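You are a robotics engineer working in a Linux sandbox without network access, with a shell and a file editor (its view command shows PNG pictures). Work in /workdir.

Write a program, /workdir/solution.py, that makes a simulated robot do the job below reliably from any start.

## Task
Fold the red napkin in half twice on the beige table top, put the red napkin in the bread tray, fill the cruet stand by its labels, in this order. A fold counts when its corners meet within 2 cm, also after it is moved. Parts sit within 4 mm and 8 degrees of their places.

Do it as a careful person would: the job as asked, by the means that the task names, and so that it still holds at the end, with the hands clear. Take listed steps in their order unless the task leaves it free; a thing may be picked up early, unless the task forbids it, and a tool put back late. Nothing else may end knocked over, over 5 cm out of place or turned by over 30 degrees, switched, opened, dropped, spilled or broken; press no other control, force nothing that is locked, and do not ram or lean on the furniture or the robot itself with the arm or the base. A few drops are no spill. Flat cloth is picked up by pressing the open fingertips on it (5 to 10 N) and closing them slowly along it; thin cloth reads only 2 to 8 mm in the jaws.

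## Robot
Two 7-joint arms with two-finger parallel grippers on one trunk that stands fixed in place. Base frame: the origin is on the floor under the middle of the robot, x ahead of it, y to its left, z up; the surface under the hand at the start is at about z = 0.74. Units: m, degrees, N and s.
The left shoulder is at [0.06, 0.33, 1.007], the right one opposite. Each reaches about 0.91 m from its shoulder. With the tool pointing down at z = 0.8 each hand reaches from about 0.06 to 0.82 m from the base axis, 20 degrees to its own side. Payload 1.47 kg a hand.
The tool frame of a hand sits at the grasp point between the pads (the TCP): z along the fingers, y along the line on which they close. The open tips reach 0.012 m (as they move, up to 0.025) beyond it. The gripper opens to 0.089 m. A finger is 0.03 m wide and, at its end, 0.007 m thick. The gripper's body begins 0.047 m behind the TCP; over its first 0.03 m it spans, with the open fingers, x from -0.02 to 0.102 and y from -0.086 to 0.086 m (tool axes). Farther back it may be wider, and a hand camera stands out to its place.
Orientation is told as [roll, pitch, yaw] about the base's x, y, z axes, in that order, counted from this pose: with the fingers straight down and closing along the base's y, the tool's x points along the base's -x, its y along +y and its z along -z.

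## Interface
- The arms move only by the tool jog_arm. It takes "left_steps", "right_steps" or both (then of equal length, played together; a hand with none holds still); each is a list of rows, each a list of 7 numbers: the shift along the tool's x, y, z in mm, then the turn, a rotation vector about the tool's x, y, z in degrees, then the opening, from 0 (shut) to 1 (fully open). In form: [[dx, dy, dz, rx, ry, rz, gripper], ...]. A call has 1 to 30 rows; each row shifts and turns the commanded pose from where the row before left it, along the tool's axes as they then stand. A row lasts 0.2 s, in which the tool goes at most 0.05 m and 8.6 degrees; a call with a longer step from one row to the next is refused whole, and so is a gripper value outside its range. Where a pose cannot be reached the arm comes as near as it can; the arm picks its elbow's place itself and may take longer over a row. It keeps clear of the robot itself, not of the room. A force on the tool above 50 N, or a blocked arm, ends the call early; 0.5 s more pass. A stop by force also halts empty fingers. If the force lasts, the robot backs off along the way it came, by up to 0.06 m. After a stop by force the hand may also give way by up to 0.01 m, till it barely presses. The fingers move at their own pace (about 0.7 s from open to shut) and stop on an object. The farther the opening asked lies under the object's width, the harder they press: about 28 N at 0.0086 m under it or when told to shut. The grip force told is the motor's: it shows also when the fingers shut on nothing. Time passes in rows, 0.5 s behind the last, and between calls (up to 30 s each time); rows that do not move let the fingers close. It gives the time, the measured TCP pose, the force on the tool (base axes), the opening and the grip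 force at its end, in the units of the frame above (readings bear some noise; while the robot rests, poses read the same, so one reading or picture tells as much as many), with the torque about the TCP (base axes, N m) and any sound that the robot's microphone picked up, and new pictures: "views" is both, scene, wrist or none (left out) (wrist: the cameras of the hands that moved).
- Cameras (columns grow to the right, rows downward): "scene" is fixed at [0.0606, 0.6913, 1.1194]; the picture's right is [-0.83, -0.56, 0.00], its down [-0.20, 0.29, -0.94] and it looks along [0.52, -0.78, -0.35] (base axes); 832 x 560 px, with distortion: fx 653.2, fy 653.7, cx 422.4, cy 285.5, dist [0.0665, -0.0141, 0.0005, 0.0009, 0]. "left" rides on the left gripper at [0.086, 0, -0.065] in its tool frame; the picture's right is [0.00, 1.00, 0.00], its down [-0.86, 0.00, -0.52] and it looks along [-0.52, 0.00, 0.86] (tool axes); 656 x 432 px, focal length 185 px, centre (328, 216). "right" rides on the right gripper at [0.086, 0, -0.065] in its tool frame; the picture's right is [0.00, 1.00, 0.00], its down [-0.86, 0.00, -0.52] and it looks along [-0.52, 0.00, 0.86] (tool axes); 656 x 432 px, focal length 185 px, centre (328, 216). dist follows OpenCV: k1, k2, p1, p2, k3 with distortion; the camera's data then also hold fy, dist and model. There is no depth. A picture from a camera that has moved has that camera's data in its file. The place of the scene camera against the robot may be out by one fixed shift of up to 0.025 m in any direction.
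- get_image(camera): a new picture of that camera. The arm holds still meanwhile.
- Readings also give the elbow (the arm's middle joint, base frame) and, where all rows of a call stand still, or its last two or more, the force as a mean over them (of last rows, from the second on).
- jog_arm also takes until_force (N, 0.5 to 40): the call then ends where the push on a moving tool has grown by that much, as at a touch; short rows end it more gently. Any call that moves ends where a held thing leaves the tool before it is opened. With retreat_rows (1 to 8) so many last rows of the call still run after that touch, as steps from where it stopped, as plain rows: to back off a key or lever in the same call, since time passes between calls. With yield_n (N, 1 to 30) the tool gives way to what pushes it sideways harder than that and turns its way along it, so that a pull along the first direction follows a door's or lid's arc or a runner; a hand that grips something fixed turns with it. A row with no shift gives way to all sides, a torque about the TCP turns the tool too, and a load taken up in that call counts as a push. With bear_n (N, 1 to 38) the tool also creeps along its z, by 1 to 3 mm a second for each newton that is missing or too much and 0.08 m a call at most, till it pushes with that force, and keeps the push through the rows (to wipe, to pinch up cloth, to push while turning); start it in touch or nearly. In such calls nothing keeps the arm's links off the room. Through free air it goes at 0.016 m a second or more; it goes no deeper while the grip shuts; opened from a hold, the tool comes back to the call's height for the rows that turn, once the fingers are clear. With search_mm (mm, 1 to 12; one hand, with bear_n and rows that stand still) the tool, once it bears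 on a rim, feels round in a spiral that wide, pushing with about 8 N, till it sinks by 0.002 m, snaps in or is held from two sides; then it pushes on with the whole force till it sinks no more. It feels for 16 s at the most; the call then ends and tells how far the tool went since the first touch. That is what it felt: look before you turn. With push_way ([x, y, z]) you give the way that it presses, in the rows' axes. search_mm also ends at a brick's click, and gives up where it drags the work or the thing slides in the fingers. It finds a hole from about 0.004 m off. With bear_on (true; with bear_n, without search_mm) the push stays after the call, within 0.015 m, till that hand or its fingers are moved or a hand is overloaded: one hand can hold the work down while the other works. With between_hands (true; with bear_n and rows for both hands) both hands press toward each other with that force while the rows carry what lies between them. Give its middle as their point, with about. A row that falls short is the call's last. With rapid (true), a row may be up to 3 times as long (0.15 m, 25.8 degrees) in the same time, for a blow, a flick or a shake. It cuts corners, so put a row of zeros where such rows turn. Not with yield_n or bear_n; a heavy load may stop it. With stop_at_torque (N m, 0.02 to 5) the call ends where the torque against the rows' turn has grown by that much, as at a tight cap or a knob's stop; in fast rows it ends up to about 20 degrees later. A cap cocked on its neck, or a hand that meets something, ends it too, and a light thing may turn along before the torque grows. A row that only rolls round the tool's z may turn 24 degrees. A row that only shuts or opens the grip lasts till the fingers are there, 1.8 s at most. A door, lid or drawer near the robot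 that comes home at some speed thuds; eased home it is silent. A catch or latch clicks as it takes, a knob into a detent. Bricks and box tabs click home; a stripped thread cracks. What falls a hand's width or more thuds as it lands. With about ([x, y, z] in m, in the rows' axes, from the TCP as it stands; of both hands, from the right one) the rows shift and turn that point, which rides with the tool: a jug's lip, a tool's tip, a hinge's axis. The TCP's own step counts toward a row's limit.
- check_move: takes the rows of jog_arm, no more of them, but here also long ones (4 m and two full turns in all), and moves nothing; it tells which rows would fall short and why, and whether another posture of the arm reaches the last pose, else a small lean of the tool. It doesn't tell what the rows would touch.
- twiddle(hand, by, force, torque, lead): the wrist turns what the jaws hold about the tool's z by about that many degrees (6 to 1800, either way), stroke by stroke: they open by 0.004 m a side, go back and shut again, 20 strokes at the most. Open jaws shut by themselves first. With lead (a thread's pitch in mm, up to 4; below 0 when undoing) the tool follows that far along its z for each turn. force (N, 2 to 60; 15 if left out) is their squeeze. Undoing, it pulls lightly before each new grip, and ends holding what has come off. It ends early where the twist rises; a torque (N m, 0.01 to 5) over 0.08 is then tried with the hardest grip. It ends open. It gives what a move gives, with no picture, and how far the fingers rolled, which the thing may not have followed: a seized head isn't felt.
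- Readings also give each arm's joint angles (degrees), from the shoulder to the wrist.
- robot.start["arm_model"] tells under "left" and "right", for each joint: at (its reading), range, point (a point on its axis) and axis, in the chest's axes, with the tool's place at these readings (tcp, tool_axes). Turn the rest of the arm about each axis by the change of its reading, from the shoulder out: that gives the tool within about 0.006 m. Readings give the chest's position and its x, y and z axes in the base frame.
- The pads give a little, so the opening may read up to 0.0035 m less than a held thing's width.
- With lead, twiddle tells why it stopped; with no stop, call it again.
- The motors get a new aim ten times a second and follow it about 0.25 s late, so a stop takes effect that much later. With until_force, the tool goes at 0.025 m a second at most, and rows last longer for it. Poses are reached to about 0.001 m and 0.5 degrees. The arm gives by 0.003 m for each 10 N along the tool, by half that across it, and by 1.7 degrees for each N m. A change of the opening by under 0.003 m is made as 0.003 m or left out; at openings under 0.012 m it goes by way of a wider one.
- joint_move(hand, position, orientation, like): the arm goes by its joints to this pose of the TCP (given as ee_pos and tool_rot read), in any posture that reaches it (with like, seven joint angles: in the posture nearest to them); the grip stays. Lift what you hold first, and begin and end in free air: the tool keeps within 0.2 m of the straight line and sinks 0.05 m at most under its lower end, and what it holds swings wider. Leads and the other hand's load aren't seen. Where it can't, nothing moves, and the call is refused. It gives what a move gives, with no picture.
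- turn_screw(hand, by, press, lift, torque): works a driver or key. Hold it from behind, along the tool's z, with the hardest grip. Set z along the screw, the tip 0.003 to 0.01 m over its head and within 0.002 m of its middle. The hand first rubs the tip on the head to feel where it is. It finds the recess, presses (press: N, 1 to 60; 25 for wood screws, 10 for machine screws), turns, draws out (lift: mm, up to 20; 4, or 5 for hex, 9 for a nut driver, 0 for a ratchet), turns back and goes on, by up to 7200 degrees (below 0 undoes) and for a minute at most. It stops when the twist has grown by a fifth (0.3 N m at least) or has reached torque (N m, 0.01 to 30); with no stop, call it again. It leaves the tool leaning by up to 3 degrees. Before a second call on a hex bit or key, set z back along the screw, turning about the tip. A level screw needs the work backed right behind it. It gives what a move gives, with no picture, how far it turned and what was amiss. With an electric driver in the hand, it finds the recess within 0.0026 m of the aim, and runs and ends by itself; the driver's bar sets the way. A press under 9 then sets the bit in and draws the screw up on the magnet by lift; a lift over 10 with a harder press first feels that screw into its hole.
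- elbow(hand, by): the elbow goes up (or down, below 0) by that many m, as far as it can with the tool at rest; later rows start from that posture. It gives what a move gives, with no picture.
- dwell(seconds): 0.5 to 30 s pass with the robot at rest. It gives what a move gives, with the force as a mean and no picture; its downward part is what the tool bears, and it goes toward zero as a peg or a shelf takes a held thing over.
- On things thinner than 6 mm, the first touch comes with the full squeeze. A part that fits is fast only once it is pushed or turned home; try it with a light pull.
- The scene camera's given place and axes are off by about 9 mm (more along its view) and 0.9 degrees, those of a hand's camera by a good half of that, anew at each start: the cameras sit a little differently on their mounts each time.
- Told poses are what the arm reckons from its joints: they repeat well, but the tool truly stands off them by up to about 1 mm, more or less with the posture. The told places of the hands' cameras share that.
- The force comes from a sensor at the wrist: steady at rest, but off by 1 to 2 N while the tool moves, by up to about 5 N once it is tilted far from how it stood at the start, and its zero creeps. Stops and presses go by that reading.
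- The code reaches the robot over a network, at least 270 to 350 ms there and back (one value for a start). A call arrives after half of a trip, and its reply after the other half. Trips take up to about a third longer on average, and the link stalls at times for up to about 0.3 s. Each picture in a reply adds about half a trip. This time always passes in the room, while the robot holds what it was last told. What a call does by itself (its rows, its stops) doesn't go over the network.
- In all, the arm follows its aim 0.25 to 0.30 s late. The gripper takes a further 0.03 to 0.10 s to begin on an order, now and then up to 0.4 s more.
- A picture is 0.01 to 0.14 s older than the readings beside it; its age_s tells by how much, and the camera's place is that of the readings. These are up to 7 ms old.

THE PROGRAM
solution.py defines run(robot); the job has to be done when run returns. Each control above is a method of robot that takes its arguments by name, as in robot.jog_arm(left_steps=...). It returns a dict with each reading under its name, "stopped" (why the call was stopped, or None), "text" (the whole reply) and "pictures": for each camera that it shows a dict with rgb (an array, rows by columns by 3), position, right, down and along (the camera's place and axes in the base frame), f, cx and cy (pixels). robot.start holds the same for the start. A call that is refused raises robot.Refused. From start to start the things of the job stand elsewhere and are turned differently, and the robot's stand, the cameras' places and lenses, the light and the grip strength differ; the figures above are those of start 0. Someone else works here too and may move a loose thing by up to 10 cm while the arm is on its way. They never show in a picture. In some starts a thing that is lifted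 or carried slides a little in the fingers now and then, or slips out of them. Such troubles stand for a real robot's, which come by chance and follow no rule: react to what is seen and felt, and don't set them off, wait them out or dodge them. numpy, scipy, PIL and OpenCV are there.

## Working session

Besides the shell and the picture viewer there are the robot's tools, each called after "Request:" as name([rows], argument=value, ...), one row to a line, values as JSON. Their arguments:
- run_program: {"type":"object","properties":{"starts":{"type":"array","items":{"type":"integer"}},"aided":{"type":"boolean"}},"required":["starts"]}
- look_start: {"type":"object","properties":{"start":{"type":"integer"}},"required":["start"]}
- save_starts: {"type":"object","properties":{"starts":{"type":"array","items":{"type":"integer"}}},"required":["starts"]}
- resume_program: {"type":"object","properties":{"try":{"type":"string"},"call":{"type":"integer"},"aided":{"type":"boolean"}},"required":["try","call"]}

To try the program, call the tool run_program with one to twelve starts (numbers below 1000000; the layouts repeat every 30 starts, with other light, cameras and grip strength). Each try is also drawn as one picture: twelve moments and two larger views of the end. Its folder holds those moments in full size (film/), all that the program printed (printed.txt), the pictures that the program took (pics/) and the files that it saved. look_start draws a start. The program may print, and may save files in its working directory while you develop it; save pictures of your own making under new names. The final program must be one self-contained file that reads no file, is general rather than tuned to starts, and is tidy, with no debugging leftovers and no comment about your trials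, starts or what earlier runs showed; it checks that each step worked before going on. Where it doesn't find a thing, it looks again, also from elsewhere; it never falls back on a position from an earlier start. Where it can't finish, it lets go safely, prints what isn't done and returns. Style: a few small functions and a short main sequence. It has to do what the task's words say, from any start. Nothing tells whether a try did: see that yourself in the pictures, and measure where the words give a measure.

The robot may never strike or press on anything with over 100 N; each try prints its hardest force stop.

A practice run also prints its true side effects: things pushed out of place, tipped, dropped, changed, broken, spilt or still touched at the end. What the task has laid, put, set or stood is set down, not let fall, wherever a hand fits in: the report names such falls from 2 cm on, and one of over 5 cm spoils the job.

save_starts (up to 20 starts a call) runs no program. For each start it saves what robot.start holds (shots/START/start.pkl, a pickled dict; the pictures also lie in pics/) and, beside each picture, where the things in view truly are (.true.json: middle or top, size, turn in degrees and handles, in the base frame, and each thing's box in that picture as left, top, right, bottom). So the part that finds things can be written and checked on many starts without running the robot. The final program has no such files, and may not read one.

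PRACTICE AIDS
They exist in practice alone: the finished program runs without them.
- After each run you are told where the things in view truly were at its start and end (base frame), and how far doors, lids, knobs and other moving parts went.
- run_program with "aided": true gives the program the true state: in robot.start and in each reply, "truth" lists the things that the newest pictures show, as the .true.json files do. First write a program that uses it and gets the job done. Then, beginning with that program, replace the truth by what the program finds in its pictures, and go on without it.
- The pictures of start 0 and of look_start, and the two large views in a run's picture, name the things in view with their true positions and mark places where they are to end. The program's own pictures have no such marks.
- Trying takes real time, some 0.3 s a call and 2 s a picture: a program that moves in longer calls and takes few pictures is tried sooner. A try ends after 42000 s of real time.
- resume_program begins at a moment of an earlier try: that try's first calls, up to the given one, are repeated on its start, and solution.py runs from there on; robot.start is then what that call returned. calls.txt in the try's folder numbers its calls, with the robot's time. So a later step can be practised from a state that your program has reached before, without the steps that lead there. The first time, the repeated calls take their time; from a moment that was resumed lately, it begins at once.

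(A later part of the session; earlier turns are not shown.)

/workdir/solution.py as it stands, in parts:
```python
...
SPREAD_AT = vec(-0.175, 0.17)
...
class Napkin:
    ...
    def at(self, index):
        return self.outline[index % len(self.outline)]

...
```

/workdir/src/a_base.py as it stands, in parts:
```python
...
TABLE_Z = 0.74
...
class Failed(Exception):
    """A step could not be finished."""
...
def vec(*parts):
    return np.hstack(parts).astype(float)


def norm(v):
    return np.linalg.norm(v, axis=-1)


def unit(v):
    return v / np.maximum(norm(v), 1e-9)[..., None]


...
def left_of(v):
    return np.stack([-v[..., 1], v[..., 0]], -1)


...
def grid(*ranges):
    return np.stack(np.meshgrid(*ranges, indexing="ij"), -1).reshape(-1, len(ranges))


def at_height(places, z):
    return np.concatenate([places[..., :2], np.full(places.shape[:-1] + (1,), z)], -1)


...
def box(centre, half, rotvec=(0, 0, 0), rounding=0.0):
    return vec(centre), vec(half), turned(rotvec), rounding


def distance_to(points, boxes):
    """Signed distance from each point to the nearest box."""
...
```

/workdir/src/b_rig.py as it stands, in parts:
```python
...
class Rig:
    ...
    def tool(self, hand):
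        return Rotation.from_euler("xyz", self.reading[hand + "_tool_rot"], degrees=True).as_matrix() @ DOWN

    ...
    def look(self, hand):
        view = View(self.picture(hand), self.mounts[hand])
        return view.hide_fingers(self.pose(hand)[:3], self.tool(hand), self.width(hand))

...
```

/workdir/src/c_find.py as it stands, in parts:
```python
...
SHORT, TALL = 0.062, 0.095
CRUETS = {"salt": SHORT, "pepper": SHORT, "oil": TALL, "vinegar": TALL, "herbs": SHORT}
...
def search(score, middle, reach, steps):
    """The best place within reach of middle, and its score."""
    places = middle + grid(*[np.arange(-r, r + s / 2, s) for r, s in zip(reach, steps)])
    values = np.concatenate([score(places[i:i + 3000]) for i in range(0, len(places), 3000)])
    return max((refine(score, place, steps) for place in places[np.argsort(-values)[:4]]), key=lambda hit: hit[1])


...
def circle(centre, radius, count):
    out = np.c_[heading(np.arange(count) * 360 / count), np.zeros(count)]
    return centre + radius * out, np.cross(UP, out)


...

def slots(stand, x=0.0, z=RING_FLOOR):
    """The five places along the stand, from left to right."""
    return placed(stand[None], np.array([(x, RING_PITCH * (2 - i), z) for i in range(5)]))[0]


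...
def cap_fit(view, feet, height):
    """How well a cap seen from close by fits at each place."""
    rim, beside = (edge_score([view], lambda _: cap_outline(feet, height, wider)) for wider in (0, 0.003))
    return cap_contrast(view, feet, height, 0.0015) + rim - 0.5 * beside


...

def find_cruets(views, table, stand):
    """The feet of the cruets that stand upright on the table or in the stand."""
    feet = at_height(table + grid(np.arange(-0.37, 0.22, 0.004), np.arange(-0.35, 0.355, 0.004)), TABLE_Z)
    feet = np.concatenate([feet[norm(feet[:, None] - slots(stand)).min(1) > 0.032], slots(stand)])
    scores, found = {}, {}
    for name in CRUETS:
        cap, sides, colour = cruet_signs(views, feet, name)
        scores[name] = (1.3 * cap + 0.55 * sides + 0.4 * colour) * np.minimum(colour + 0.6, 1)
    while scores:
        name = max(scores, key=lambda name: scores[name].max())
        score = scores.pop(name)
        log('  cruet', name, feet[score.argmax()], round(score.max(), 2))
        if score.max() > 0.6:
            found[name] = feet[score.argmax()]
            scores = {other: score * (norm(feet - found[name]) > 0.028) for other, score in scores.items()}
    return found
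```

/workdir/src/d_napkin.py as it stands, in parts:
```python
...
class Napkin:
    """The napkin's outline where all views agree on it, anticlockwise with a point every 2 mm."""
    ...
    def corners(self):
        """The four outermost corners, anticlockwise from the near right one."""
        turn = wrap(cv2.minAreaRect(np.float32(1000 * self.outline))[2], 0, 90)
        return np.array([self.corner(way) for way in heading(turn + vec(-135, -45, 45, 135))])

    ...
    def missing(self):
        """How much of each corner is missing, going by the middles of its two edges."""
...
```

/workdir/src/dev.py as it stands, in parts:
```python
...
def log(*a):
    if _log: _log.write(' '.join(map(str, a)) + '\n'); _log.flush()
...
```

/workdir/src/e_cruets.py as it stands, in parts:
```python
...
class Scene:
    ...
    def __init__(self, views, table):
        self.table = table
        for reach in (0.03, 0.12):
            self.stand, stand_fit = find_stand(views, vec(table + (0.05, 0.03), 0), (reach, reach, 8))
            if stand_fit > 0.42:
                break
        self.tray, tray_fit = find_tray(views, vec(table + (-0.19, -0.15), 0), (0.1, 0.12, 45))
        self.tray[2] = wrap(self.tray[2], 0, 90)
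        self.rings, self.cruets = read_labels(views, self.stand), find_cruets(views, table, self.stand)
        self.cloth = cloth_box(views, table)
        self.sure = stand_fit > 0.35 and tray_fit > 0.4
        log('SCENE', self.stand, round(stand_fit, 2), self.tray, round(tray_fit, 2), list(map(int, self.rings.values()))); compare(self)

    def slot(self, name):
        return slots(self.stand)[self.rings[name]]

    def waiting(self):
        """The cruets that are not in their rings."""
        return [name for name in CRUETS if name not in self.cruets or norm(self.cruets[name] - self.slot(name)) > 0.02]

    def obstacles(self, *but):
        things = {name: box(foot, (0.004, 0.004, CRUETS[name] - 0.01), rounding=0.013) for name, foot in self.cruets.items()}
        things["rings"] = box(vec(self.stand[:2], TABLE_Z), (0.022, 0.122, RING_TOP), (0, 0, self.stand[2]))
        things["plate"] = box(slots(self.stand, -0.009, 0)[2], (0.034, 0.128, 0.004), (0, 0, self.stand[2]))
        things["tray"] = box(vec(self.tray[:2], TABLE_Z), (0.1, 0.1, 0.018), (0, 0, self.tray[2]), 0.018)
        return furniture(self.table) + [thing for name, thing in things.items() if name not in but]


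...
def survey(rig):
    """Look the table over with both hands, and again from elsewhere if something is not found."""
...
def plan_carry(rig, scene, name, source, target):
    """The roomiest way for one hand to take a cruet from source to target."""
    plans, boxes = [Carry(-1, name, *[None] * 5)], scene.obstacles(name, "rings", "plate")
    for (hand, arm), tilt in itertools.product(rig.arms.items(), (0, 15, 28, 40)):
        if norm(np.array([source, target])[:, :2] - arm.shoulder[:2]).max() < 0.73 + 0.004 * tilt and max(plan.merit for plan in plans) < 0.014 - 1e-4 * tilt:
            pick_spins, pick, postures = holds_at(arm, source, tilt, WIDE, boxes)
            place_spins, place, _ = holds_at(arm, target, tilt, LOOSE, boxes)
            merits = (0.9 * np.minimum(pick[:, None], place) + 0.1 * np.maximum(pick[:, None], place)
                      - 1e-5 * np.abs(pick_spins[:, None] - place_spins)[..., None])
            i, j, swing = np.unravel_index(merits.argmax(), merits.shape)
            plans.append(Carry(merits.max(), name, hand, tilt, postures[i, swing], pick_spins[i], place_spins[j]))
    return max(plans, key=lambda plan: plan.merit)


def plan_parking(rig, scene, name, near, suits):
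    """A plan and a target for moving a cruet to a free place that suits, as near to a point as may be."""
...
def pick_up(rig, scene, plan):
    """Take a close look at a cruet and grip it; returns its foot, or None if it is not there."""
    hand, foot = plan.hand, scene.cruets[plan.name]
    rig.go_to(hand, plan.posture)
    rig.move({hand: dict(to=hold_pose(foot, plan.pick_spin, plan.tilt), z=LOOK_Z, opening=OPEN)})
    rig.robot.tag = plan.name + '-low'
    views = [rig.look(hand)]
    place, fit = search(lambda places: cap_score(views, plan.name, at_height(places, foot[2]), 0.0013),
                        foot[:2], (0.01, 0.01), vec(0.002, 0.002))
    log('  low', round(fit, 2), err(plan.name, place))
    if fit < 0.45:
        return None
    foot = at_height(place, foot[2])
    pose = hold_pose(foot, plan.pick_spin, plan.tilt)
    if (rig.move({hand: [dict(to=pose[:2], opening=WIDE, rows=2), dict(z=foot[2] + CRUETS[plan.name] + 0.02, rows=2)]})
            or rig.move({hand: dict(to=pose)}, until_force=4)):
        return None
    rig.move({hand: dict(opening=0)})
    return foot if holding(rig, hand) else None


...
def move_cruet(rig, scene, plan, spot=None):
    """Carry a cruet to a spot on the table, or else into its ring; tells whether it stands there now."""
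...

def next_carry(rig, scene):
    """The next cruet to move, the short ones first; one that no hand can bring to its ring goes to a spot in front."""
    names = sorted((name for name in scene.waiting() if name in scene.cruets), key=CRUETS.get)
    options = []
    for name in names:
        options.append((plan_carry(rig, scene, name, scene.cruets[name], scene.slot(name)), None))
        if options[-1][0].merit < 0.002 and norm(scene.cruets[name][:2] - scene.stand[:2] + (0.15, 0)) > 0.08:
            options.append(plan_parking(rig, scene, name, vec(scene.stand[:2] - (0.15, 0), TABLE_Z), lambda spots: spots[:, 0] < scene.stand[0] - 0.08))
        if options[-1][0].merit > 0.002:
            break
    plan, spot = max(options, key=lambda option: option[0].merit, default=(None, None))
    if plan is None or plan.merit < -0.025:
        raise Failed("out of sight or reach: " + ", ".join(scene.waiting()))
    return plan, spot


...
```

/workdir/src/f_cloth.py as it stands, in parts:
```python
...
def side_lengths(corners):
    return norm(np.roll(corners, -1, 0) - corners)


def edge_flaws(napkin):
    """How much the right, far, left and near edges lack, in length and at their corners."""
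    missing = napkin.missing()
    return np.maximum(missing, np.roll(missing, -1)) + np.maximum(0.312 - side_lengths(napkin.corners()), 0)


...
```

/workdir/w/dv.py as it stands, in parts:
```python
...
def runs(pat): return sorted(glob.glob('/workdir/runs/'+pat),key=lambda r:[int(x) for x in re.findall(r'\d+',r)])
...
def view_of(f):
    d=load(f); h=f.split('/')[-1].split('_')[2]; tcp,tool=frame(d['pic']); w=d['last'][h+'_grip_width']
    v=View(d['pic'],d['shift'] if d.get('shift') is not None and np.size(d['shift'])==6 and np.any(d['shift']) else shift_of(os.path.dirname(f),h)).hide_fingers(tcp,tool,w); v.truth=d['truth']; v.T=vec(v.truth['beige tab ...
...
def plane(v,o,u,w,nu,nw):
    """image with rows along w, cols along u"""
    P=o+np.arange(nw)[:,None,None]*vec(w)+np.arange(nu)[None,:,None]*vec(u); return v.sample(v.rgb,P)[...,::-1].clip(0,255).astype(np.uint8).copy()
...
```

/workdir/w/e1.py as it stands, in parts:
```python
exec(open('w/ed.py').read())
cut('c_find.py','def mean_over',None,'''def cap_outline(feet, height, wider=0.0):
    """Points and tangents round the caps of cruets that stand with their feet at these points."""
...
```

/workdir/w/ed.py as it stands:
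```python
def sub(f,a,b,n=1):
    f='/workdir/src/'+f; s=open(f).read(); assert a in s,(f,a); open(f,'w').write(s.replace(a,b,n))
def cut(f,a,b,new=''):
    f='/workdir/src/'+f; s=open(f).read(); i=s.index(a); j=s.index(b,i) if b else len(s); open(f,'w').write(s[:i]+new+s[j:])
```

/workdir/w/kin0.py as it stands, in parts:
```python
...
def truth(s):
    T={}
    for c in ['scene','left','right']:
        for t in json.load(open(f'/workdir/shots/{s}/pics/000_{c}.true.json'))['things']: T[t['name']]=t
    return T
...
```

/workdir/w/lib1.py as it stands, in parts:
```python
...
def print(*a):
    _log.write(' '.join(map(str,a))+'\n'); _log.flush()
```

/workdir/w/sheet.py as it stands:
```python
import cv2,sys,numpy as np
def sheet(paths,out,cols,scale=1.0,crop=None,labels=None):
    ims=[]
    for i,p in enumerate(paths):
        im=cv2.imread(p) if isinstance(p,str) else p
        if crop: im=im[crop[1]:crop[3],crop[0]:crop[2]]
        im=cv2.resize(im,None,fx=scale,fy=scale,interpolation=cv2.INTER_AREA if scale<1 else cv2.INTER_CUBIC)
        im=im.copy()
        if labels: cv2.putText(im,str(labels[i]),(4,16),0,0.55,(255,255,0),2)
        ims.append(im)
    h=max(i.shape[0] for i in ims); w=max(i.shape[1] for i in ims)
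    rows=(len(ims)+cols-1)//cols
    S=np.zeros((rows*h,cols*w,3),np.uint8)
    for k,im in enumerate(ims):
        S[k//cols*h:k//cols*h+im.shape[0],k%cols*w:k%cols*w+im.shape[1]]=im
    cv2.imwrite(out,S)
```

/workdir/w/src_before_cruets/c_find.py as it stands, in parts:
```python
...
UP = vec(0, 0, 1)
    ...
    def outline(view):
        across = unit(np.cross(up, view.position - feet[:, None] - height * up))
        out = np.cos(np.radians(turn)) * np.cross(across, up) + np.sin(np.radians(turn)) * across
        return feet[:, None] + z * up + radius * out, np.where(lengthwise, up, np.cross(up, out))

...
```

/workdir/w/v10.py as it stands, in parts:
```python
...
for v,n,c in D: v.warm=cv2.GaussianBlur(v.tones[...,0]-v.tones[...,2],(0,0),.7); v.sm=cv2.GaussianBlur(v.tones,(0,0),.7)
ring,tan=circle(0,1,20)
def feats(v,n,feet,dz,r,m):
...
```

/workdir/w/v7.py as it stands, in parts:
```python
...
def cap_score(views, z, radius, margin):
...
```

View /workdir/w/a.jpg

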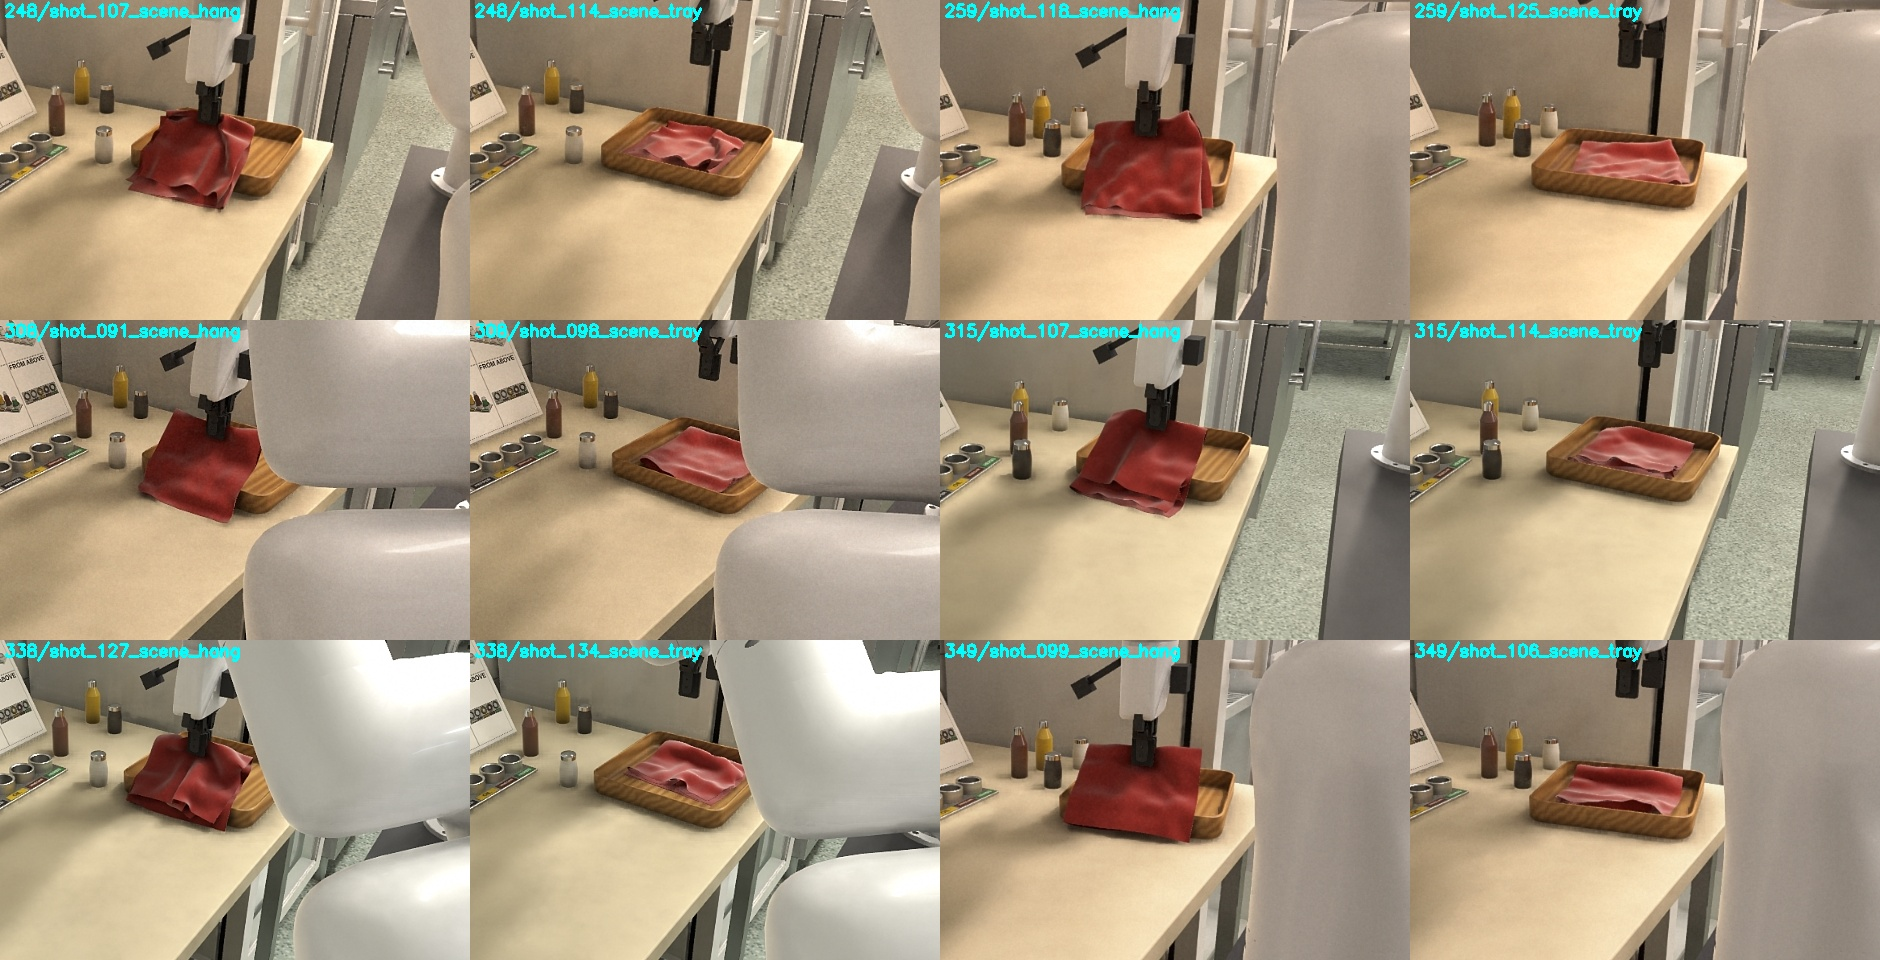

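```bash
cd /workdir; cat > w/e2.py <<'EOF'
exec(open('w/ed.py').read())
sub('c_find.py','def find_cruets(views, table, stand):','def find_cruets(views, table, stand, tray):')
sub('c_find.py','''    feet = np.concatenate([feet[norm(feet[:, None] - slots(stand)).min(1) > 0.032], slots(stand)])
''','''    free = (norm(feet[:, None] - slots(stand)).min(1) > 0.032) & (distance_to(feet + 0.018 * UP, [tray_box(tray)]) > 0.004)
    feet = np.concatenate([feet[free], slots(stand)])
''')
sub('c_find.py','score.max() > 0.6:','score.max() > 0.75:')
sub('c_find.py','def slots(','''def tray_box(tray):
    return box(vec(tray[:2], TABLE_Z), (0.1, 0.1, 0.018), (0, 0, tray[2]), 0.018)


def slots(''')
sub('e_cruets.py','find_cruets(views, table, self.stand)','find_cruets(views, table, self.stand, self.tray)')
sub('e_cruets.py','box(vec(self.tray[:2], TABLE_Z), (0.1, 0.1, 0.018), (0, 0, self.tray[2]), 0.018)','tray_box(self.tray)')
sub('e_cruets.py','''    views = [rig.look(hand)]
    place, fit = search(lambda places: cap_score(views, plan.name, at_height(places, foot[2]), 0.0013),
''','''    view = rig.look(hand)
    place, fit = search(lambda places: cap_fit(view, at_height(places, foot[2]), CRUETS[plan.name]),
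''')
sub('e_cruets.py','if fit < 0.45:','if fit < 0.7:')
sub('e_cruets.py','''            merits = (0.9 * np.minimum(pick[:, None], place) + 0.1 * np.maximum(pick[:, None], place)
                      - 1e-5 * np.abs(pick_spins[:, None] - place_spins)[..., None])
''','''            turn = np.abs(pick_spins[:, None] - place_spins)[..., None]
            merits = (0.9 * np.minimum(pick[:, None], place) + 0.1 * np.maximum(pick[:, None], place)
                      - 1e-5 * turn - 5e-4 * np.maximum(turn * tilt / 40 - 70, 0))
''')
cut('e_cruets.py','def next_carry',None,'''def next_carry(rig, scene, relayed):
    """The next cruet to move, the short ones first; one that no hand can bring to its ring goes to a spot in front."""
    options, front = [], vec(scene.stand[:2] - (0.15, 0), TABLE_Z)
    for name in sorted((name for name in scene.waiting() if name in scene.cruets), key=CRUETS.get):
        options.append((plan_carry(rig, scene, name, scene.cruets[name], scene.slot(name)), None))
        if options[-1][0].merit < 0 and name not in relayed:
            options.append(plan_parking(rig, scene, name, front, lambda spots: spots[:, 0] < scene.stand[0] - 0.08))
        if options[-1][0].merit > 0:
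            break
    plan, spot = max(options, key=lambda option: option[0].merit, default=(None, None))
    if plan is None or plan.merit < -0.025:
        raise Failed("out of sight or reach: " + ", ".join(scene.waiting()))
    return plan, spot


def fill_stand(rig):
    """Put each cruet in the ring with its label, and check the stand with a last survey."""
    scene, relayed, setbacks = survey(rig), [], 0
    while scene.waiting():
        if setbacks > 6:
            raise Failed("not in the stand: " + ", ".join(scene.waiting()))
        plan, spot = next_carry(rig, scene, relayed)
        done = move_cruet(rig, scene, plan, spot)
        if done and spot is not None:
            relayed.append(plan.name)
        if not done or not scene.waiting():
            scene, setbacks = survey(rig), setbacks + 1
''')
EOF
python3 w/e2.py; python3 - <<'EOF'
import re
s=open('/workdir/w/v10.py').read()
s=s[:s.index('ring,tan=')]+'''
for H in (SHORT,TALL):
    E=[];F=[]
    for v,n,c in D:
        if CRUETS[n]!=H: continue
        sc=lambda P: cap_fit(v,at_height(P,c[2]),H)
        p,s=search(sc,c[:2]+.001,(.01,.01),vec(.002,.002)); e=(p-c[:2])*1000; E.append([e@unit(v.tool[:2,0]),e@v.tool[:2,1],s])
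        F.append(sc(c[:2]+.04*v.tool[:2,1]+grid(*[np.arange(-.01,.011,.002)]*2)).max())
    E=np.array(E); print(H,len(E),'mean',E.mean(0).round(2),'sd',E.std(0).round(2),'max',np.abs(E[:,:2]).max(0).round(1),'low s',np.sort(E[:,2])[:3].round(2),'false',np.percentile(F,[50,80,95]).round(2))
'''
open('/workdir/w/v16.py','w').write(s)
EOF
python3 w/v16.py; cat w/n5.py; (python3 w/n6.py 'range(15)' > /tmp/n6a.txt 2>&1 &) ; python3 w/n6.py 'range(15,30)' > /tmp/n6b.txt 2>&1; sleep 20; cat /tmp/n6a.txt /tmp/n6b.txt
```

```text
0.062 92 mean [ 0.4  -0.26  1.29] sd [0.8  0.82 0.12] max [2.3 2.7] low s [1.03 1.04 1.04] false [0.24 0.32 0.41]
0.095 48 mean [ 0.56 -0.11  1.38] sd [0.89 0.68 0.1 ] max [3.  1.7] low s [1.14 1.18 1.2 ] false [0.34 0.45 0.6 ]
# dry run of the cloth steps with a kinematic stand-in
exec(open('w/dv.py').read())
def log(*a): print('   ',*a)
def peek(*a): pass
def nap(*a): pass
STROKE={1:0,2:3,4:4};INSET=.02
def log(*a): pass
exec(open('w/lay.py').read())
class Fake(Rig):
    def __init__(s,st):
        s.arms={h:Arm(st,h) for h in HANDS}; s.opening=dict.fromkeys(HANDS,OPEN); s.p={}; s.scene=None; s.bad=[]; s.robot=s; s.w=.05
    def pose(s,h): return s.p[h].copy()
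    def rest(s,h): s.p[h]=vec(.135,-.275,1.3,0,0,0)
    def width(s,h): return s.w
    def move(s,ways,step=.04,**o):
        ways={h:w if isinstance(w,list) else [w] for h,w in ways.items()}
        for pts in itertools.zip_longest(*ways.values(),fillvalue={}):
            a=dict(s.p)
            if 'opening' in pts[0]: s.w=max(pts[0]['opening'],.004)
            for h,p in zip(ways,pts): s.p[h]=waypoint(vec(s.p[h],0),p)[:6]
            for f in (.5,1):
                P={h:a[h]+f*(s.p[h]-a[h]) for h in HANDS}
                for h in ways:
                    arm=s.arms[h]; q,ok=arm.inverse(P[h][None],0); c=arm.clearance(q,.04,furniture(s.scene.table))[0]
                    if not ok[0] or c<0: s.bad.append((h,P[h].round(2).tolist(),bool(ok[0]),round(float(c),3)))
                (l,r),(rr,_)=(hand_balls(P[h][:3],tool_axes(P[h]),.04) for h in HANDS); g=(norm(l[:,None]-rr)-r[:,None]-r).min()
                if g<.02: s.bad.append(('gap',round(float(g),3),P['left'].round(2).tolist(),P['right'].round(2).tolist()))
class Shape(Napkin):
    def __init__(s,c,a,b,turn):
        k=c+np.array([(-a,-b),(a,-b),(a,b),(-a,b),(-a,-b)])/2@np.array([heading(turn),heading(turn+90)])
        s.outline=np.concatenate([np.linspace(p,q,int(norm(p-q)/.002),endpoint=False) for p,q in zip(k,k[1:])]); s.area=a*b/SIDE**2

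exec(open('w/x2.py').read())
Fake.travel=lambda s,h,p:None
def Napkin(*a): return AFTER
Fake.look=lambda s,h:None
def free_corners(rig,place,way):
    u=unit(rig.p['left'][:2]-rig.p['right'][:2]); h=norm(rig.p['left'][:2]-rig.p['right'][:2])/2+.012
    return np.array([place+.095*way+h*u,place+.095*way-h*u])
def scenes():
    seen=set()
    for f in sorted(glob.glob('runs/00[1-7]_*/shot_*survey.pkl')): pass
    for s,th in layouts().items():
        try: sc=scene_of(th); sc.cruets={}; yield s,sc
        except Exception: pass
if __name__=='__main__':
  st=load('shots/0/start.pkl')
  for s,sc in scenes():
    if s not in (8,15,19): continue
    for side in (1,-1):
        T=sc.table; rig=Fake(st); rig.scene=sc
        def home(): rig.p={h:vec(T+SPREAD_AT+(0,.1*a.sign),1.03,90*a.sign,0,0) for h,a in rig.arms.items()}
        def rep(t):
            if rig.bad: print(s,T,side,t,len(rig.bad),rig.bad[0])
            rig.bad=[]
        try:
            sq=Shape(T+SPREAD_AT,.318,.318,0); ends=sq.corners()[[1,2] if side>0 else [3,0]]
            for i in range(4): home(); stroke_corner(rig,sc,sq,i); rep('corner%d'%i)
            sq.shortfalls()
            home(); hem=fold(rig,sc,ends,1,FOLD_LINE); rep('F1')
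            half=Shape(T+FOLD_AT,.32,.155,FOLD_LINE)
            for k in (1,2,3): home(); direct(rig,sc,half,hem,k); rep('X%d'%k)
        except Exception as e: print(s,T,side,'EXC',repr(e)[:90])
0 [ 0.66 -0.05] pepR0:15h2>-5,-9 | pepL15:13h5 herL28:12h5 oilR15:12h5 vinR15:12h5 salR40:-9h8>-5,6 salL15:13h5 17
1 [0.66 0.  ] vinR0:14h2>0,-21 salR0:15h2>-3,-9 | salL15:13h5 pepL15:13h5 herL28:12h5 oilR28:11h5 vinR15:10h5 4
2 [0.61 0.05] | salL28:12h5 pepL0:14h5 herL15:13h5 oilR15:11h5 vinR28:9h5 2
3 [ 0.66 -0.05] herL0:15h2>6,22 salR15:12h5>-1,-27 | salR40:10h6 pepR28:2h5 herL28:12h5 oilR15:12h5 vinR15:13h5 4
4 [0.66 0.  ] herL0:15h2>6,28 | salR28:11h5 pepR28:7h5 herL28:12h5 oilR40:6h5 vinR15:11h5 4
5 [ 0.71 -0.05] herL15:13h4>6,22 | salR28:11h6 pepR40:5h5 herL40:11h5 oilR40:9h5 vinR28:7h5 3
6 [ 0.66 -0.05] herL0:15h2>6,28 vinR0:14h2>6,-23 | salR28:11h5 pepR28:10h5 herL28:12h5 oilR15:13h5 vinR15:11h5 3
7 [ 0.66 -0.05] salR0:15h4>-3,-15 | salL28:12h5 pepL15:13h5 herL28:12h5 oilR15:12h5 vinR15:12h5 3
8 [ 0.66 -0.05] herL0:15h2>6,24 | salL15:13h5 pepR28:3h5 herL28:12h5 oilR40:0h5 vinR15:12h5 3
9 [0.66 0.  ] herL0:15h2>6,22 vinR0:15h9>-5,-15 | salL28:10h5 pepR28:6h5 herL28:12h5 oilR40:9h6 vinR15:11h5 4
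10 [0.66 0.  ] herL0:15h2>6,32 | salR28:11h5 pepR28:5h5 herL28:12h5 oilL40:8h5 vinR15:11h5 3
11 [ 0.61 -0.05] herL0:15h4>6,22 | salR28:10h6 pepR15:11h5 herL15:13h5 oilR0:13h5 vinR0:14h5 2
12 [ 0.71 -0.05] salR0:14h6>-1,-23 herL15:13h2>6,22 pepL15:13h8>6,30 | salR28:11h5 pepL40:7h5 herL40:11h5 oilR28:4h5 vinR28:7h5 3
13 [0.56 0.  ] herL0:15h4>6,28 salL0:15h2>-33,-9 | salL0:15h5 pepR0:14h5 herL0:15h5 oilL28:11h5 vinR0:13h5 2
14 [0.56 0.  ] herL0:15h2>6,26 pepL15:13h8>0,-21 | salR28:10h9 pepL15:13h5 herL0:15h5 oilR0:13h5 vinR0:13h5 2
15 [0.66 0.05] pepL0:15h2>-5,-9 | salL28:12h5 pepL0:14h5 herL15:13h5 oilL40:8h5 vinL15:13h5 2
16 [0.56 0.  ] herL0:15h2>6,30 | salL15:13h5 pepL0:14h5 herL0:15h5 oilR15:10h5 vinR0:13h5 3
17 [0.71 0.05] pepR0:14h2>-3,-9 herL15:13h2>6,22 salR15:12h4>6,-19 | salR15:12h4>-9,2 salL15:13h5 pepL28:7h5 herL28:12h5 oilL40:5h5 vinR0:14h2>-9,2 vinR40:-0h5 6
18 [ 0.61 -0.05] pepL0:15h2>6,22 herL0:15h2>6,30 | salR15:12h5 pepL0:14h5 herL15:13h5 oilR40:10h1>-9,2 oilR0:14h5 vinR0:14h5 4
19 [ 0.61 -0.05] | salL40:7h12 pepL15:13h5 herR28:7h5 oilR15:10h5 vinR0:13h5 3
20 [0.56 0.  ] vinL28:12h4>-3,-30 | salL15:13h5 pepL15:13h5 herL0:15h5 oilR15:9h5 vinL28:8h5 4
21 [0.66 0.  ] herR0:14h2>-5,-9 | salR28:0h5 pepR28:8h5 herR15:13h5 oilR40:9h5 vinR15:11h5 4
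22 [0.71 0.1 ] herL15:13h2>6,26 pepR15:12h4>2,-15 | salL28:12h5 pepL28:7h5 herL28:12h5 oilL28:7h6 vinL28:6h5 4
23 [0.61 0.  ] vinR0:14h9>6,-23 | salL15:13h5 pepL28:11h5 herL15:13h5 oilR15:12h5 vinR0:13h5 3
24 [ 0.71 -0.05] salR0:15h2>-5,-9 pepR0:15h2>2,-15 herL15:13h2>6,22 | salL15:13h5 pepR28:1h5 herL40:11h5 oilR40:8h5 vinR28:7h5 4
25 [ 0.61 -0.05] vinR0:15h2>-3,-17 pepL0:15h2>6,22 | salR15:13h5 pepL0:14h5 herR15:13h5 oilR0:14h5 vinR0:14h5 3
26 [0.66 0.  ] herL0:15h2>6,22 vinR0:14h2>-1,-15 | salR28:12h5 pepR28:5h5 herL28:12h5 oilR40:4h5 vinR15:11h5 4
27 [0.66 0.  ] herL0:15h2>6,24 salL0:15h9>-5,-9 | salL0:15h5 pepR28:0h5 herL28:12h5 oilL28:12h5 vinR15:10h5 3
28 [ 0.61 -0.05] pepR15:8h8>2,-30 | salR15:12h5 pepR15:4h5 herL15:13h5 oilR0:13h5 vinR0:14h5 3
29 [0.56 0.  ] herL0:15h2>6,26 salL0:15h9>-5,-9 | salL0:15h5 pepR0:13h5 herL0:15h5 oilL15:13h5 vinL15:13h5 3
```

```bash
cd /workdir; cat > w/f1.py <<'EOF'
import sys,re,ast,glob,numpy as np
np.set_printoptions(precision=0,suppress=True,linewidth=200)
for run in sorted(glob.glob('runs/'+sys.argv[1])):
    L=open(run+'/log.txt').read().split('\n'); 
    for i,l in enumerate(L):
        if not l.startswith('ROUND F1'): continue
        get=lambda l:np.array(ast.literal_eval(re.search(r'\[\[.*?\]\]',l).group(0)))
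        try: h=max(j for j in range(i) if L[j].startswith('  NAP half'))
        except ValueError: continue
        H=get(L[h]); F=get(L[i+1]); tg=get(L[h-1]); low=np.argsort(H[:,2])[:2]; up=np.argsort(H[:,2])[2:]
        la=[get(L[j]) for j in range(h,i) if L[j].startswith('  NAP laid')][-1]
        way=H[low,:2].mean(0)-H[up,:2].mean(0); s=H[low[0],:2]-H[low[1],:2]; s/=np.linalg.norm(s); way-=s*(way@s); way/=np.linalg.norm(way)
        out=[]
        for k in sorted(low,key=lambda k:-H[k,0]):
            u=min(up,key=lambda u:np.linalg.norm(F[u]-F[k])); o=s*np.sign((H[k,:2]-H[low,:2].mean(0))@s); B=np.array([way,o])*1000
            t=tg[np.linalg.norm(tg-H[k,:2],axis=1).argmin()]
            out.append(f'see{B@(t-H[k,:2])} z{1000*(H[k,2]-.74):.0f} laid{B@(la[u,:2]-H[k,:2])} lowmoved{B@(F[k,:2]-H[k,:2])} ERR{B@(F[u,:2]-F[k,:2])}')
        print(run[-3:],'L' if way[1]>0 else 'R',' | '.join(out))
EOF
python3 w/f1.py '028*'
```

```text
368 L see[-7.  3.] z-1 laid[-20.   2.] lowmoved[ 2. -1.] ERR[2. 4.] | see[2. 4.] z2 laid[-13.   3.] lowmoved[4. 0.] ERR[ 6. -1.]
375 L see[1. 0.] z1 laid[-25.  -4.] lowmoved[-2.  1.] ERR[ 4. -0.] | see[-2. -0.] z0 laid[-19.  -2.] lowmoved[13. -2.] ERR[-2. -0.]
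379 L see[-1.  2.] z-1 laid[-15.  -1.] lowmoved[-0. -1.] ERR[ 9. -0.] | see[12.  3.] z9 laid[-5.  7.] lowmoved[21. -2.] ERR[-4.  4.]
398 L see[-1. -0.] z1 laid[-15.   1.] lowmoved[3. 0.] ERR[10.  0.] | see[-3. -2.] z-1 laid[-19.  -3.] lowmoved[13.  2.] ERR[-4. -5.]
405 L see[-4. -2.] z0 laid[-16.  -3.] lowmoved[ 2. -1.] ERR[11. -3.] | see[-1. -2.] z-2 laid[-15.  -7.] lowmoved[13.  1.] ERR[-5. -6.]
409 R see[ 8. -7.] z9 laid[-20.  -2.] lowmoved[40. -5.] ERR[-30.   2.] | see[3. 1.] z5 laid[-12.   4.] lowmoved[ 9. -2.] ERR[6. 4.]
428 R see[13. -8.] z13 laid[ 1. -4.] lowmoved[17. -2.] ERR[ 9. -3.] | see[1. 3.] z1 laid[-13.   5.] lowmoved[ 5. -3.] ERR[10.  4.]
435 L see[ 1. -2.] z1 laid[-14.   6.] lowmoved[1. 0.] ERR[9. 1.] | see[ -4. -10.] z-5 laid[-24.  -7.] lowmoved[ 7. -1.] ERR[-1. -4.]
458 R see[10. -3.] z7 laid[-4. -0.] lowmoved[ 9. -3.] ERR[15. -1.] | see[-3. -1.] z1 laid[-30.  -0.] lowmoved[-5. -4.] ERR[-11.   0.]
465 R see[2. 0.] z8 laid[-11.  -4.] lowmoved[31. -6.] ERR[-9. -0.] | see[-2.  1.] z1 laid[-15.   6.] lowmoved[4. 1.] ERR[7. 3.]
469 L see[ 1. -0.] z1 laid[-11.  -1.] lowmoved[ 0. -1.] ERR[11.  1.] | see[23. 26.] z28 laid[-17.  28.] lowmoved[-1. -2.] ERR[-21.  28.]
```

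```bash
cd /workdir; cat > w/f2.py <<'EOF'
exec(open('w/dv.py').read())
import ast
ims=[];lab=[]
for run in runs('028*'):
    fs=sorted(glob.glob(run+'/shot_*_half.pkl'))[:2]
    if len(fs)<2: continue
    V=[view_of(f) for f in fs]; place=(V[0].tcp+V[1].tcp)[:2]/2; C=np.array(V[0].truth['red napkin']['own_corners']); low=C[np.argsort(C[:,2])[:2]]
    u=unit(V[0].tcp-V[1].tcp)[:2]; way=left_of(u)*np.sign(left_of(u)@(low[:,:2].mean(0)-place)); out=[]
    for v in V:
        n=Napkin([v],place); s=unit(v.tcp[:2]-place); i=np.where((n.outline-place)@way>.045,n.outline@(way+s),-9).argmax()
        t=low[norm(low[:,:2]-v.tcp[:2]).argmin()]
        lines=[(n.at(i+d*np.arange(14,24)).mean(0),n.at(i+d*np.arange(30,40)).mean(0)) for d in (-1,1)]
        N=np.array([left_of(unit(b-a)) for a,b in lines]); X=np.linalg.lstsq(N,[k@a for k,(a,b) in zip(N,lines)])[0]; B=np.array([way,s])*1000
        out.append(f'z{1000*(t[2]-.74):.0f} tip{(B@(n.at(i)-t[:2])).round()} cross{(B@(X-t[:2])).round()} ahead{1000*(t[:2]-v.tcp[:2])@way:.0f}')
        o=v.tcp[:2]-.03*way-.1*s; im=plane(v,vec(o,.742),vec(s,0)*.001,vec(way,0)*.001,170,200)
        for p,c in ((t[:2],(0,255,0)),(X,(255,0,0))): cv2.circle(im,(int((p-o)@s*1000),int((p-o)@way*1000)),2,c,-1)
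        ims.append(im); lab.append(run[-3:]+v.hand[0])
    print(run[-3:],' | '.join(out))
sheet(ims,'w/a.jpg',8,1.4,labels=lab)
EOF
python3 w/f2.py
```

```text
368 z-1 tip[-5. -1.] cross[-1. -4.] ahead146 | z2 tip[ 2. -1.] cross[ 2. -1.] ahead152
375 z1 tip[-2. -1.] cross[3. 0.] ahead148 | z0 tip[-2. -2.] cross[-1.  1.] ahead147
379 z-1 tip[-4.  0.] cross[-3.  5.] ahead155 | z9 tip[9. 6.] cross[12.  3.] ahead146
398 z1 tip[-2. -1.] cross[-0.  0.] ahead139 | z-1 tip[-5. -4.] cross[-3.  1.] ahead141
405 z0 tip[-6.  0.] cross[-0.  1.] ahead146 | z-2 tip[-5. -5.] cross[-6. -0.] ahead147
409 z9 tip[ 7. -7.] cross[-1. -7.] ahead137 | z5 tip[ 1. -3.] cross[ 1. -2.] ahead144
428 z13 tip[ 6. -6.] cross[-7. -4.] ahead145 | z1 tip[-1. -1.] cross[1. 2.] ahead149
435 z1 tip[ 0. -1.] cross[9. 1.] ahead145 | z-5 tip[-3. -8.] cross[-2. -6.] ahead149
458 z7 tip[ 3. -3.] cross[-4. -2.] ahead139 | z1 tip[-3. -2.] cross[ 1. -1.] ahead146
465 z8 tip[ 3. -5.] cross[2. 1.] ahead143 | z1 tip[-1. -1.] cross[2. 2.] ahead147
469 z1 tip[-4. -1.] cross[-0. -5.] ahead151 | z28 tip[22. 28.] cross[23. 17.] ahead126
```

View /workdir/w/a.jpg

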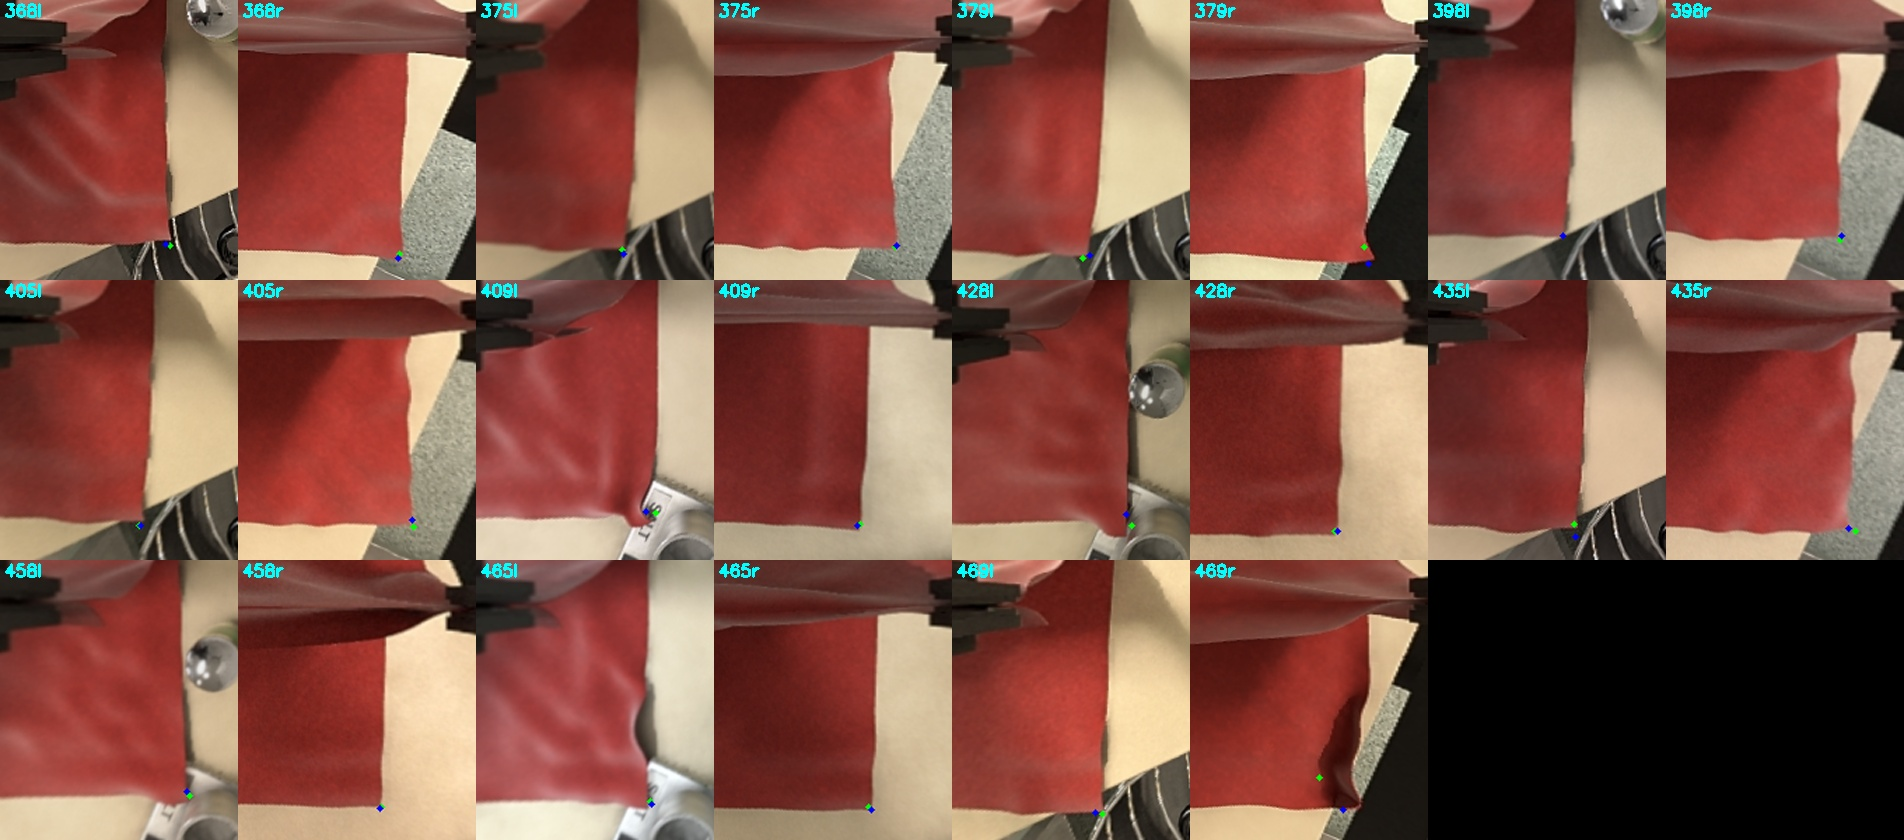

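```bash
cd /workdir; cat w/q2.py; cat > w/f3.py <<'EOF'
exec(open('w/dv.py').read())
R=[]
for run in runs('028*')+runs('027*')+runs('026*'):
    for k in range(2,10):
        fs=sorted(glob.glob(run+f'/shot_*_look{k}.pkl'))[:2]
        if len(fs)<2: continue
        V=[view_of(f) for f in fs]; n=Napkin(V,V[0].T+SPREAD_AT)
        if n.area<.9: continue
        C=np.array(V[-1].truth['red napkin']['own_corners']); s=side_lengths(C[:,:2]); d=sorted([norm(C[0,:2]-C[2,:2]),norm(C[1,:2]-C[3,:2])])
        R.append((edge_flaws(n).max(),run[-3:],k,n.area,side_lengths(n.corners()),n.missing(),s,d,C[:,2].max()-.74))
for f,r,k,a,sl,m,s,d,z in sorted(R,key=lambda r:r[0]):
    if f<.04: print(f'{1000*f:.0f} {r}/{k} a{a:.2f}',(1000*sl).round(),(1000*m).round(),'true',(1000*s.min()).round(),(1000*vec(d)).round(),f'z{1000*z:.0f}')
EOF
python3 w/f3.py
```

```text
exec(open('w/dv.py').read())
# rectified views with true corners: COLS SCALE run:tag ...
ims=[];lab=[]
for a in sys.argv[3:]:
    r,t=a.split(':'); run=glob.glob('runs/'+r)[0]
    for tt in t.split(','):
        vs=views(run,'*_*t_'+tt)[-2:]
        if not vs: continue
        n=vs[-1].truth['red napkin']; c=np.array(n['own_corners']); T=vec(vs[0].truth['beige table top']['top'][:2]); mid=T+SPREAD_AT
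        o=vec(mid+(.22,.22),.742); im=[plane(v,o,(0,-.001,0),(-.001,0,0),440,440) for v in vs]
        im=np.concatenate([im[0][:,:220],im[-1][:,220:]],1).copy()
        im=np.clip(im*1.3,0,255).astype(np.uint8)
        for i,p in enumerate(c): 
            q=(int((o[1]-p[1])*1000),int((o[0]-p[0])*1000)); cv2.circle(im,q,4,(0,255,0),1); cv2.putText(im,'%d'%round((p[2]-.74)*1000),q,0,.5,(255,0,0),1)
        ims.append(im); lab.append(r[-3:]+tt)
sheet(ims,'w/a.jpg',int(sys.argv[1]),float(sys.argv[2]),labels=lab)
2 139/7 a1.04 [330. 319. 324. 329.] [2. 1. 2. 2.] true 329.0 [459. 477.] z6
5 409/7 a0.97 [313. 326. 317. 317.] [3. 2. 5. 3.] true 321.0 [457. 462.] z3
5 458/5 a1.01 [327. 315. 324. 324.] [1. 5. 3. 1.] true 323.0 [458. 470.] z11
5 255/5 a1.03 [318. 316. 326. 326.] [5. 4. 5. 3.] true 322.0 [458. 465.] z4
5 428/3 a1.03 [320. 321. 322. 330.] [5. 2. 4. 5.] true 326.0 [458. 474.] z8
6 398/2 a1.01 [322. 314. 327. 331.] [6. 5. 4. 3.] true 321.0 [449. 475.] z1
6 248/3 a1.02 [323. 312. 323. 321.] [5. 4. 5. 4.] true 325.0 [460. 472.] z1
6 435/3 a1.00 [319. 331. 318. 313.] [4. 4. 6. 3.] true 321.0 [449. 474.] z2
6 349/3 a1.04 [323. 327. 326. 330.] [6. 4. 0. 3.] true 327.0 [460. 475.] z2
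7 405/3 a1.00 [324. 318. 319. 324.] [4. 3. 7. 4.] true 329.0 [462. 476.] z2
7 259/4 a1.00 [323. 323. 320. 325.] [4. 7. 2. 3.] true 324.0 [456. 471.] z2
7 368/4 a1.04 [326. 331. 320. 328.] [7. 3. 3. 4.] true 326.0 [468. 469.] z1
7 375/3 a1.01 [320. 324. 316. 318.] [5. 4. 7. 6.] true 320.0 [453. 470.] z2
7 128/4 a1.03 [315. 326. 323. 329.] [7. 6. 0. 5.] true 318.0 [450. 473.] z5
7 285/2 a1.03 [321. 318. 323. 327.] [5. 7. 4. 5.] true 323.0 [453. 471.] z5
7 319/5 a1.02 [319. 325. 322. 313.] [6. 2. 4. 7.] true 322.0 [452. 470.] z7
7 128/3 a1.03 [323. 326. 320. 327.] [7. 4. 1. 4.] true 320.0 [449. 473.] z5
8 139/6 a1.03 [328. 321. 318. 330.] [2. 2. 8. 2.] true 324.0 [455. 472.] z12
8 165/4 a1.01 [318. 325. 313. 329.] [3. 8. 4. 6.] true 325.0 [461. 469.] z1
8 379/6 a1.02 [322. 313. 330. 325.] [4. 1. 8. 1.] true 325.0 [460. 471.] z2
9 345/2 a1.04 [323. 325. 322. 323.] [5. 9. 4. 3.] true 323.0 [452. 475.] z2
9 158/3 a1.01 [322. 314. 329. 318.] [5. 9. 3. 3.] true 321.0 [456. 475.] z2
9 375/2 a1.01 [316. 317. 319. 319.] [5. 9. 7. 7.] true 321.0 [451. 466.] z2
9 465/4 a1.02 [321. 320. 326. 326.] [1. 9. 1. 7.] true 327.0 [461. 473.] z3
10 338/5 a0.99 [315. 322. 323. 320.] [ 6. 10.  4.  1.] true 324.0 [458. 467.] z1
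10 195/2 a1.01 [322. 314. 321. 326.] [ 4. 10.  7.  6.] true 323.0 [449. 472.] z2
10 368/3 a1.03 [325. 317. 321. 329.] [ 8. 10.  3.  4.] true 321.0 [459. 467.] z1
11 169/6 a1.01 [324. 319. 312. 320.] [ 2.  9.  2. 11.] true 304.0 [451. 465.] z3
11 195/3 a1.02 [325. 318. 326. 316.] [ 3. 11.  7.  2.] true 322.0 [452. 474.] z2
12 435/2 a1.01 [316. 327. 318. 314.] [ 3. 12.  5.  3.] true 322.0 [452. 471.] z2
12 458/4 a1.01 [327. 313. 319. 321.] [ 1.  4.  3. 12.] true 322.0 [458. 465.] z11
13 315/4 a0.99 [309. 325. 310. 324.] [ 2.  9.  8. 11.] true 313.0 [440. 470.] z1
14 319/4 a1.00 [307. 321. 319. 309.] [ 9.  7. 10.  8.] true 319.0 [445. 466.] z7
15 469/4 a1.01 [299. 329. 322. 328.] [ 1.  1.  5. 15.] true 274.0 [435. 456.] z2
15 158/2 a0.98 [320. 309. 326. 316.] [ 7. 11.  1.  3.] true 324.0 [449. 472.] z5
15 405/2 a0.99 [309. 313. 321. 317.] [ 6. 13.  4.  5.] true 322.0 [451. 470.] z2
18 169/3 a0.95 [301. 323. 326. 315.] [7. 7. 4. 0.] true 282.0 [440. 455.] z8
19 308/3 a1.00 [322. 304. 325. 319.] [ 3. 11.  3. 10.] true 310.0 [447. 469.] z2
19 169/5 a1.00 [325. 319. 303. 318.] [ 4.  8.  4. 10.] true 297.0 [451. 463.] z3
19 469/6 a0.99 [323. 297. 330. 321.] [5. 5. 5. 3.] true 284.0 [416. 458.] z1
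20 169/4 a0.98 [299. 325. 326. 310.] [7. 4. 6. 5.] true 288.0 [444. 453.] z3
20 278/3 a0.98 [312. 324. 319. 299.] [ 1. 18.  6.  7.] true 271.0 [405. 469.] z1
20 278/4 a0.99 [320. 321. 320. 299.] [ 1. 20.  5.  6.] true 270.0 [408. 472.] z1
20 278/6 a1.01 [298. 320. 325. 329.] [6. 1. 9. 3.] true 309.0 [435. 475.] z3
21 409/6 a1.01 [323. 325. 306. 319.] [ 1.  3. 15. 11.] true 313.0 [451. 467.] z5
21 469/5 a1.00 [315. 297. 332. 322.] [11.  5.  6.  3.] true 286.0 [417. 462.] z1
22 469/3 a0.99 [298. 327. 317. 333.] [3. 8. 3. 8.] true 275.0 [438. 448.] z2
22 439/7 a0.99 [302. 326. 308. 323.] [ 4. 12. 11.  3.] true 283.0 [431. 437.] z1
24 308/2 a0.99 [321. 297. 329. 318.] [7. 9. 4. 4.] true 301.0 [440. 468.] z3
25 458/3 a0.97 [319. 295. 323. 321.] [2. 7. 5. 9.] true 275.0 [435. 455.] z1
25 165/3 a1.00 [318. 323. 296. 328.] [5. 7. 5. 9.] true 306.0 [458. 459.] z3
26 315/3 a0.96 [298. 327. 306. 323.] [ 3. 12.  5. 10.] true 304.0 [434. 468.] z1
28 439/6 a0.99 [299. 321. 303. 322.] [ 4. 13. 19.  2.] true 281.0 [428. 432.] z1
33 458/2 a0.96 [300. 287. 324. 314.] [11.  9.  5. 11.] true 271.0 [422. 447.] z1
35 139/5 a0.98 [284. 318. 313. 331.] [ 4.  8. 16.  3.] true 289.0 [431. 464.] z5
37 439/8 a1.01 [327. 299. 313. 320.] [ 4.  7. 23.  5.] true 289.0 [417. 457.] z1
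```

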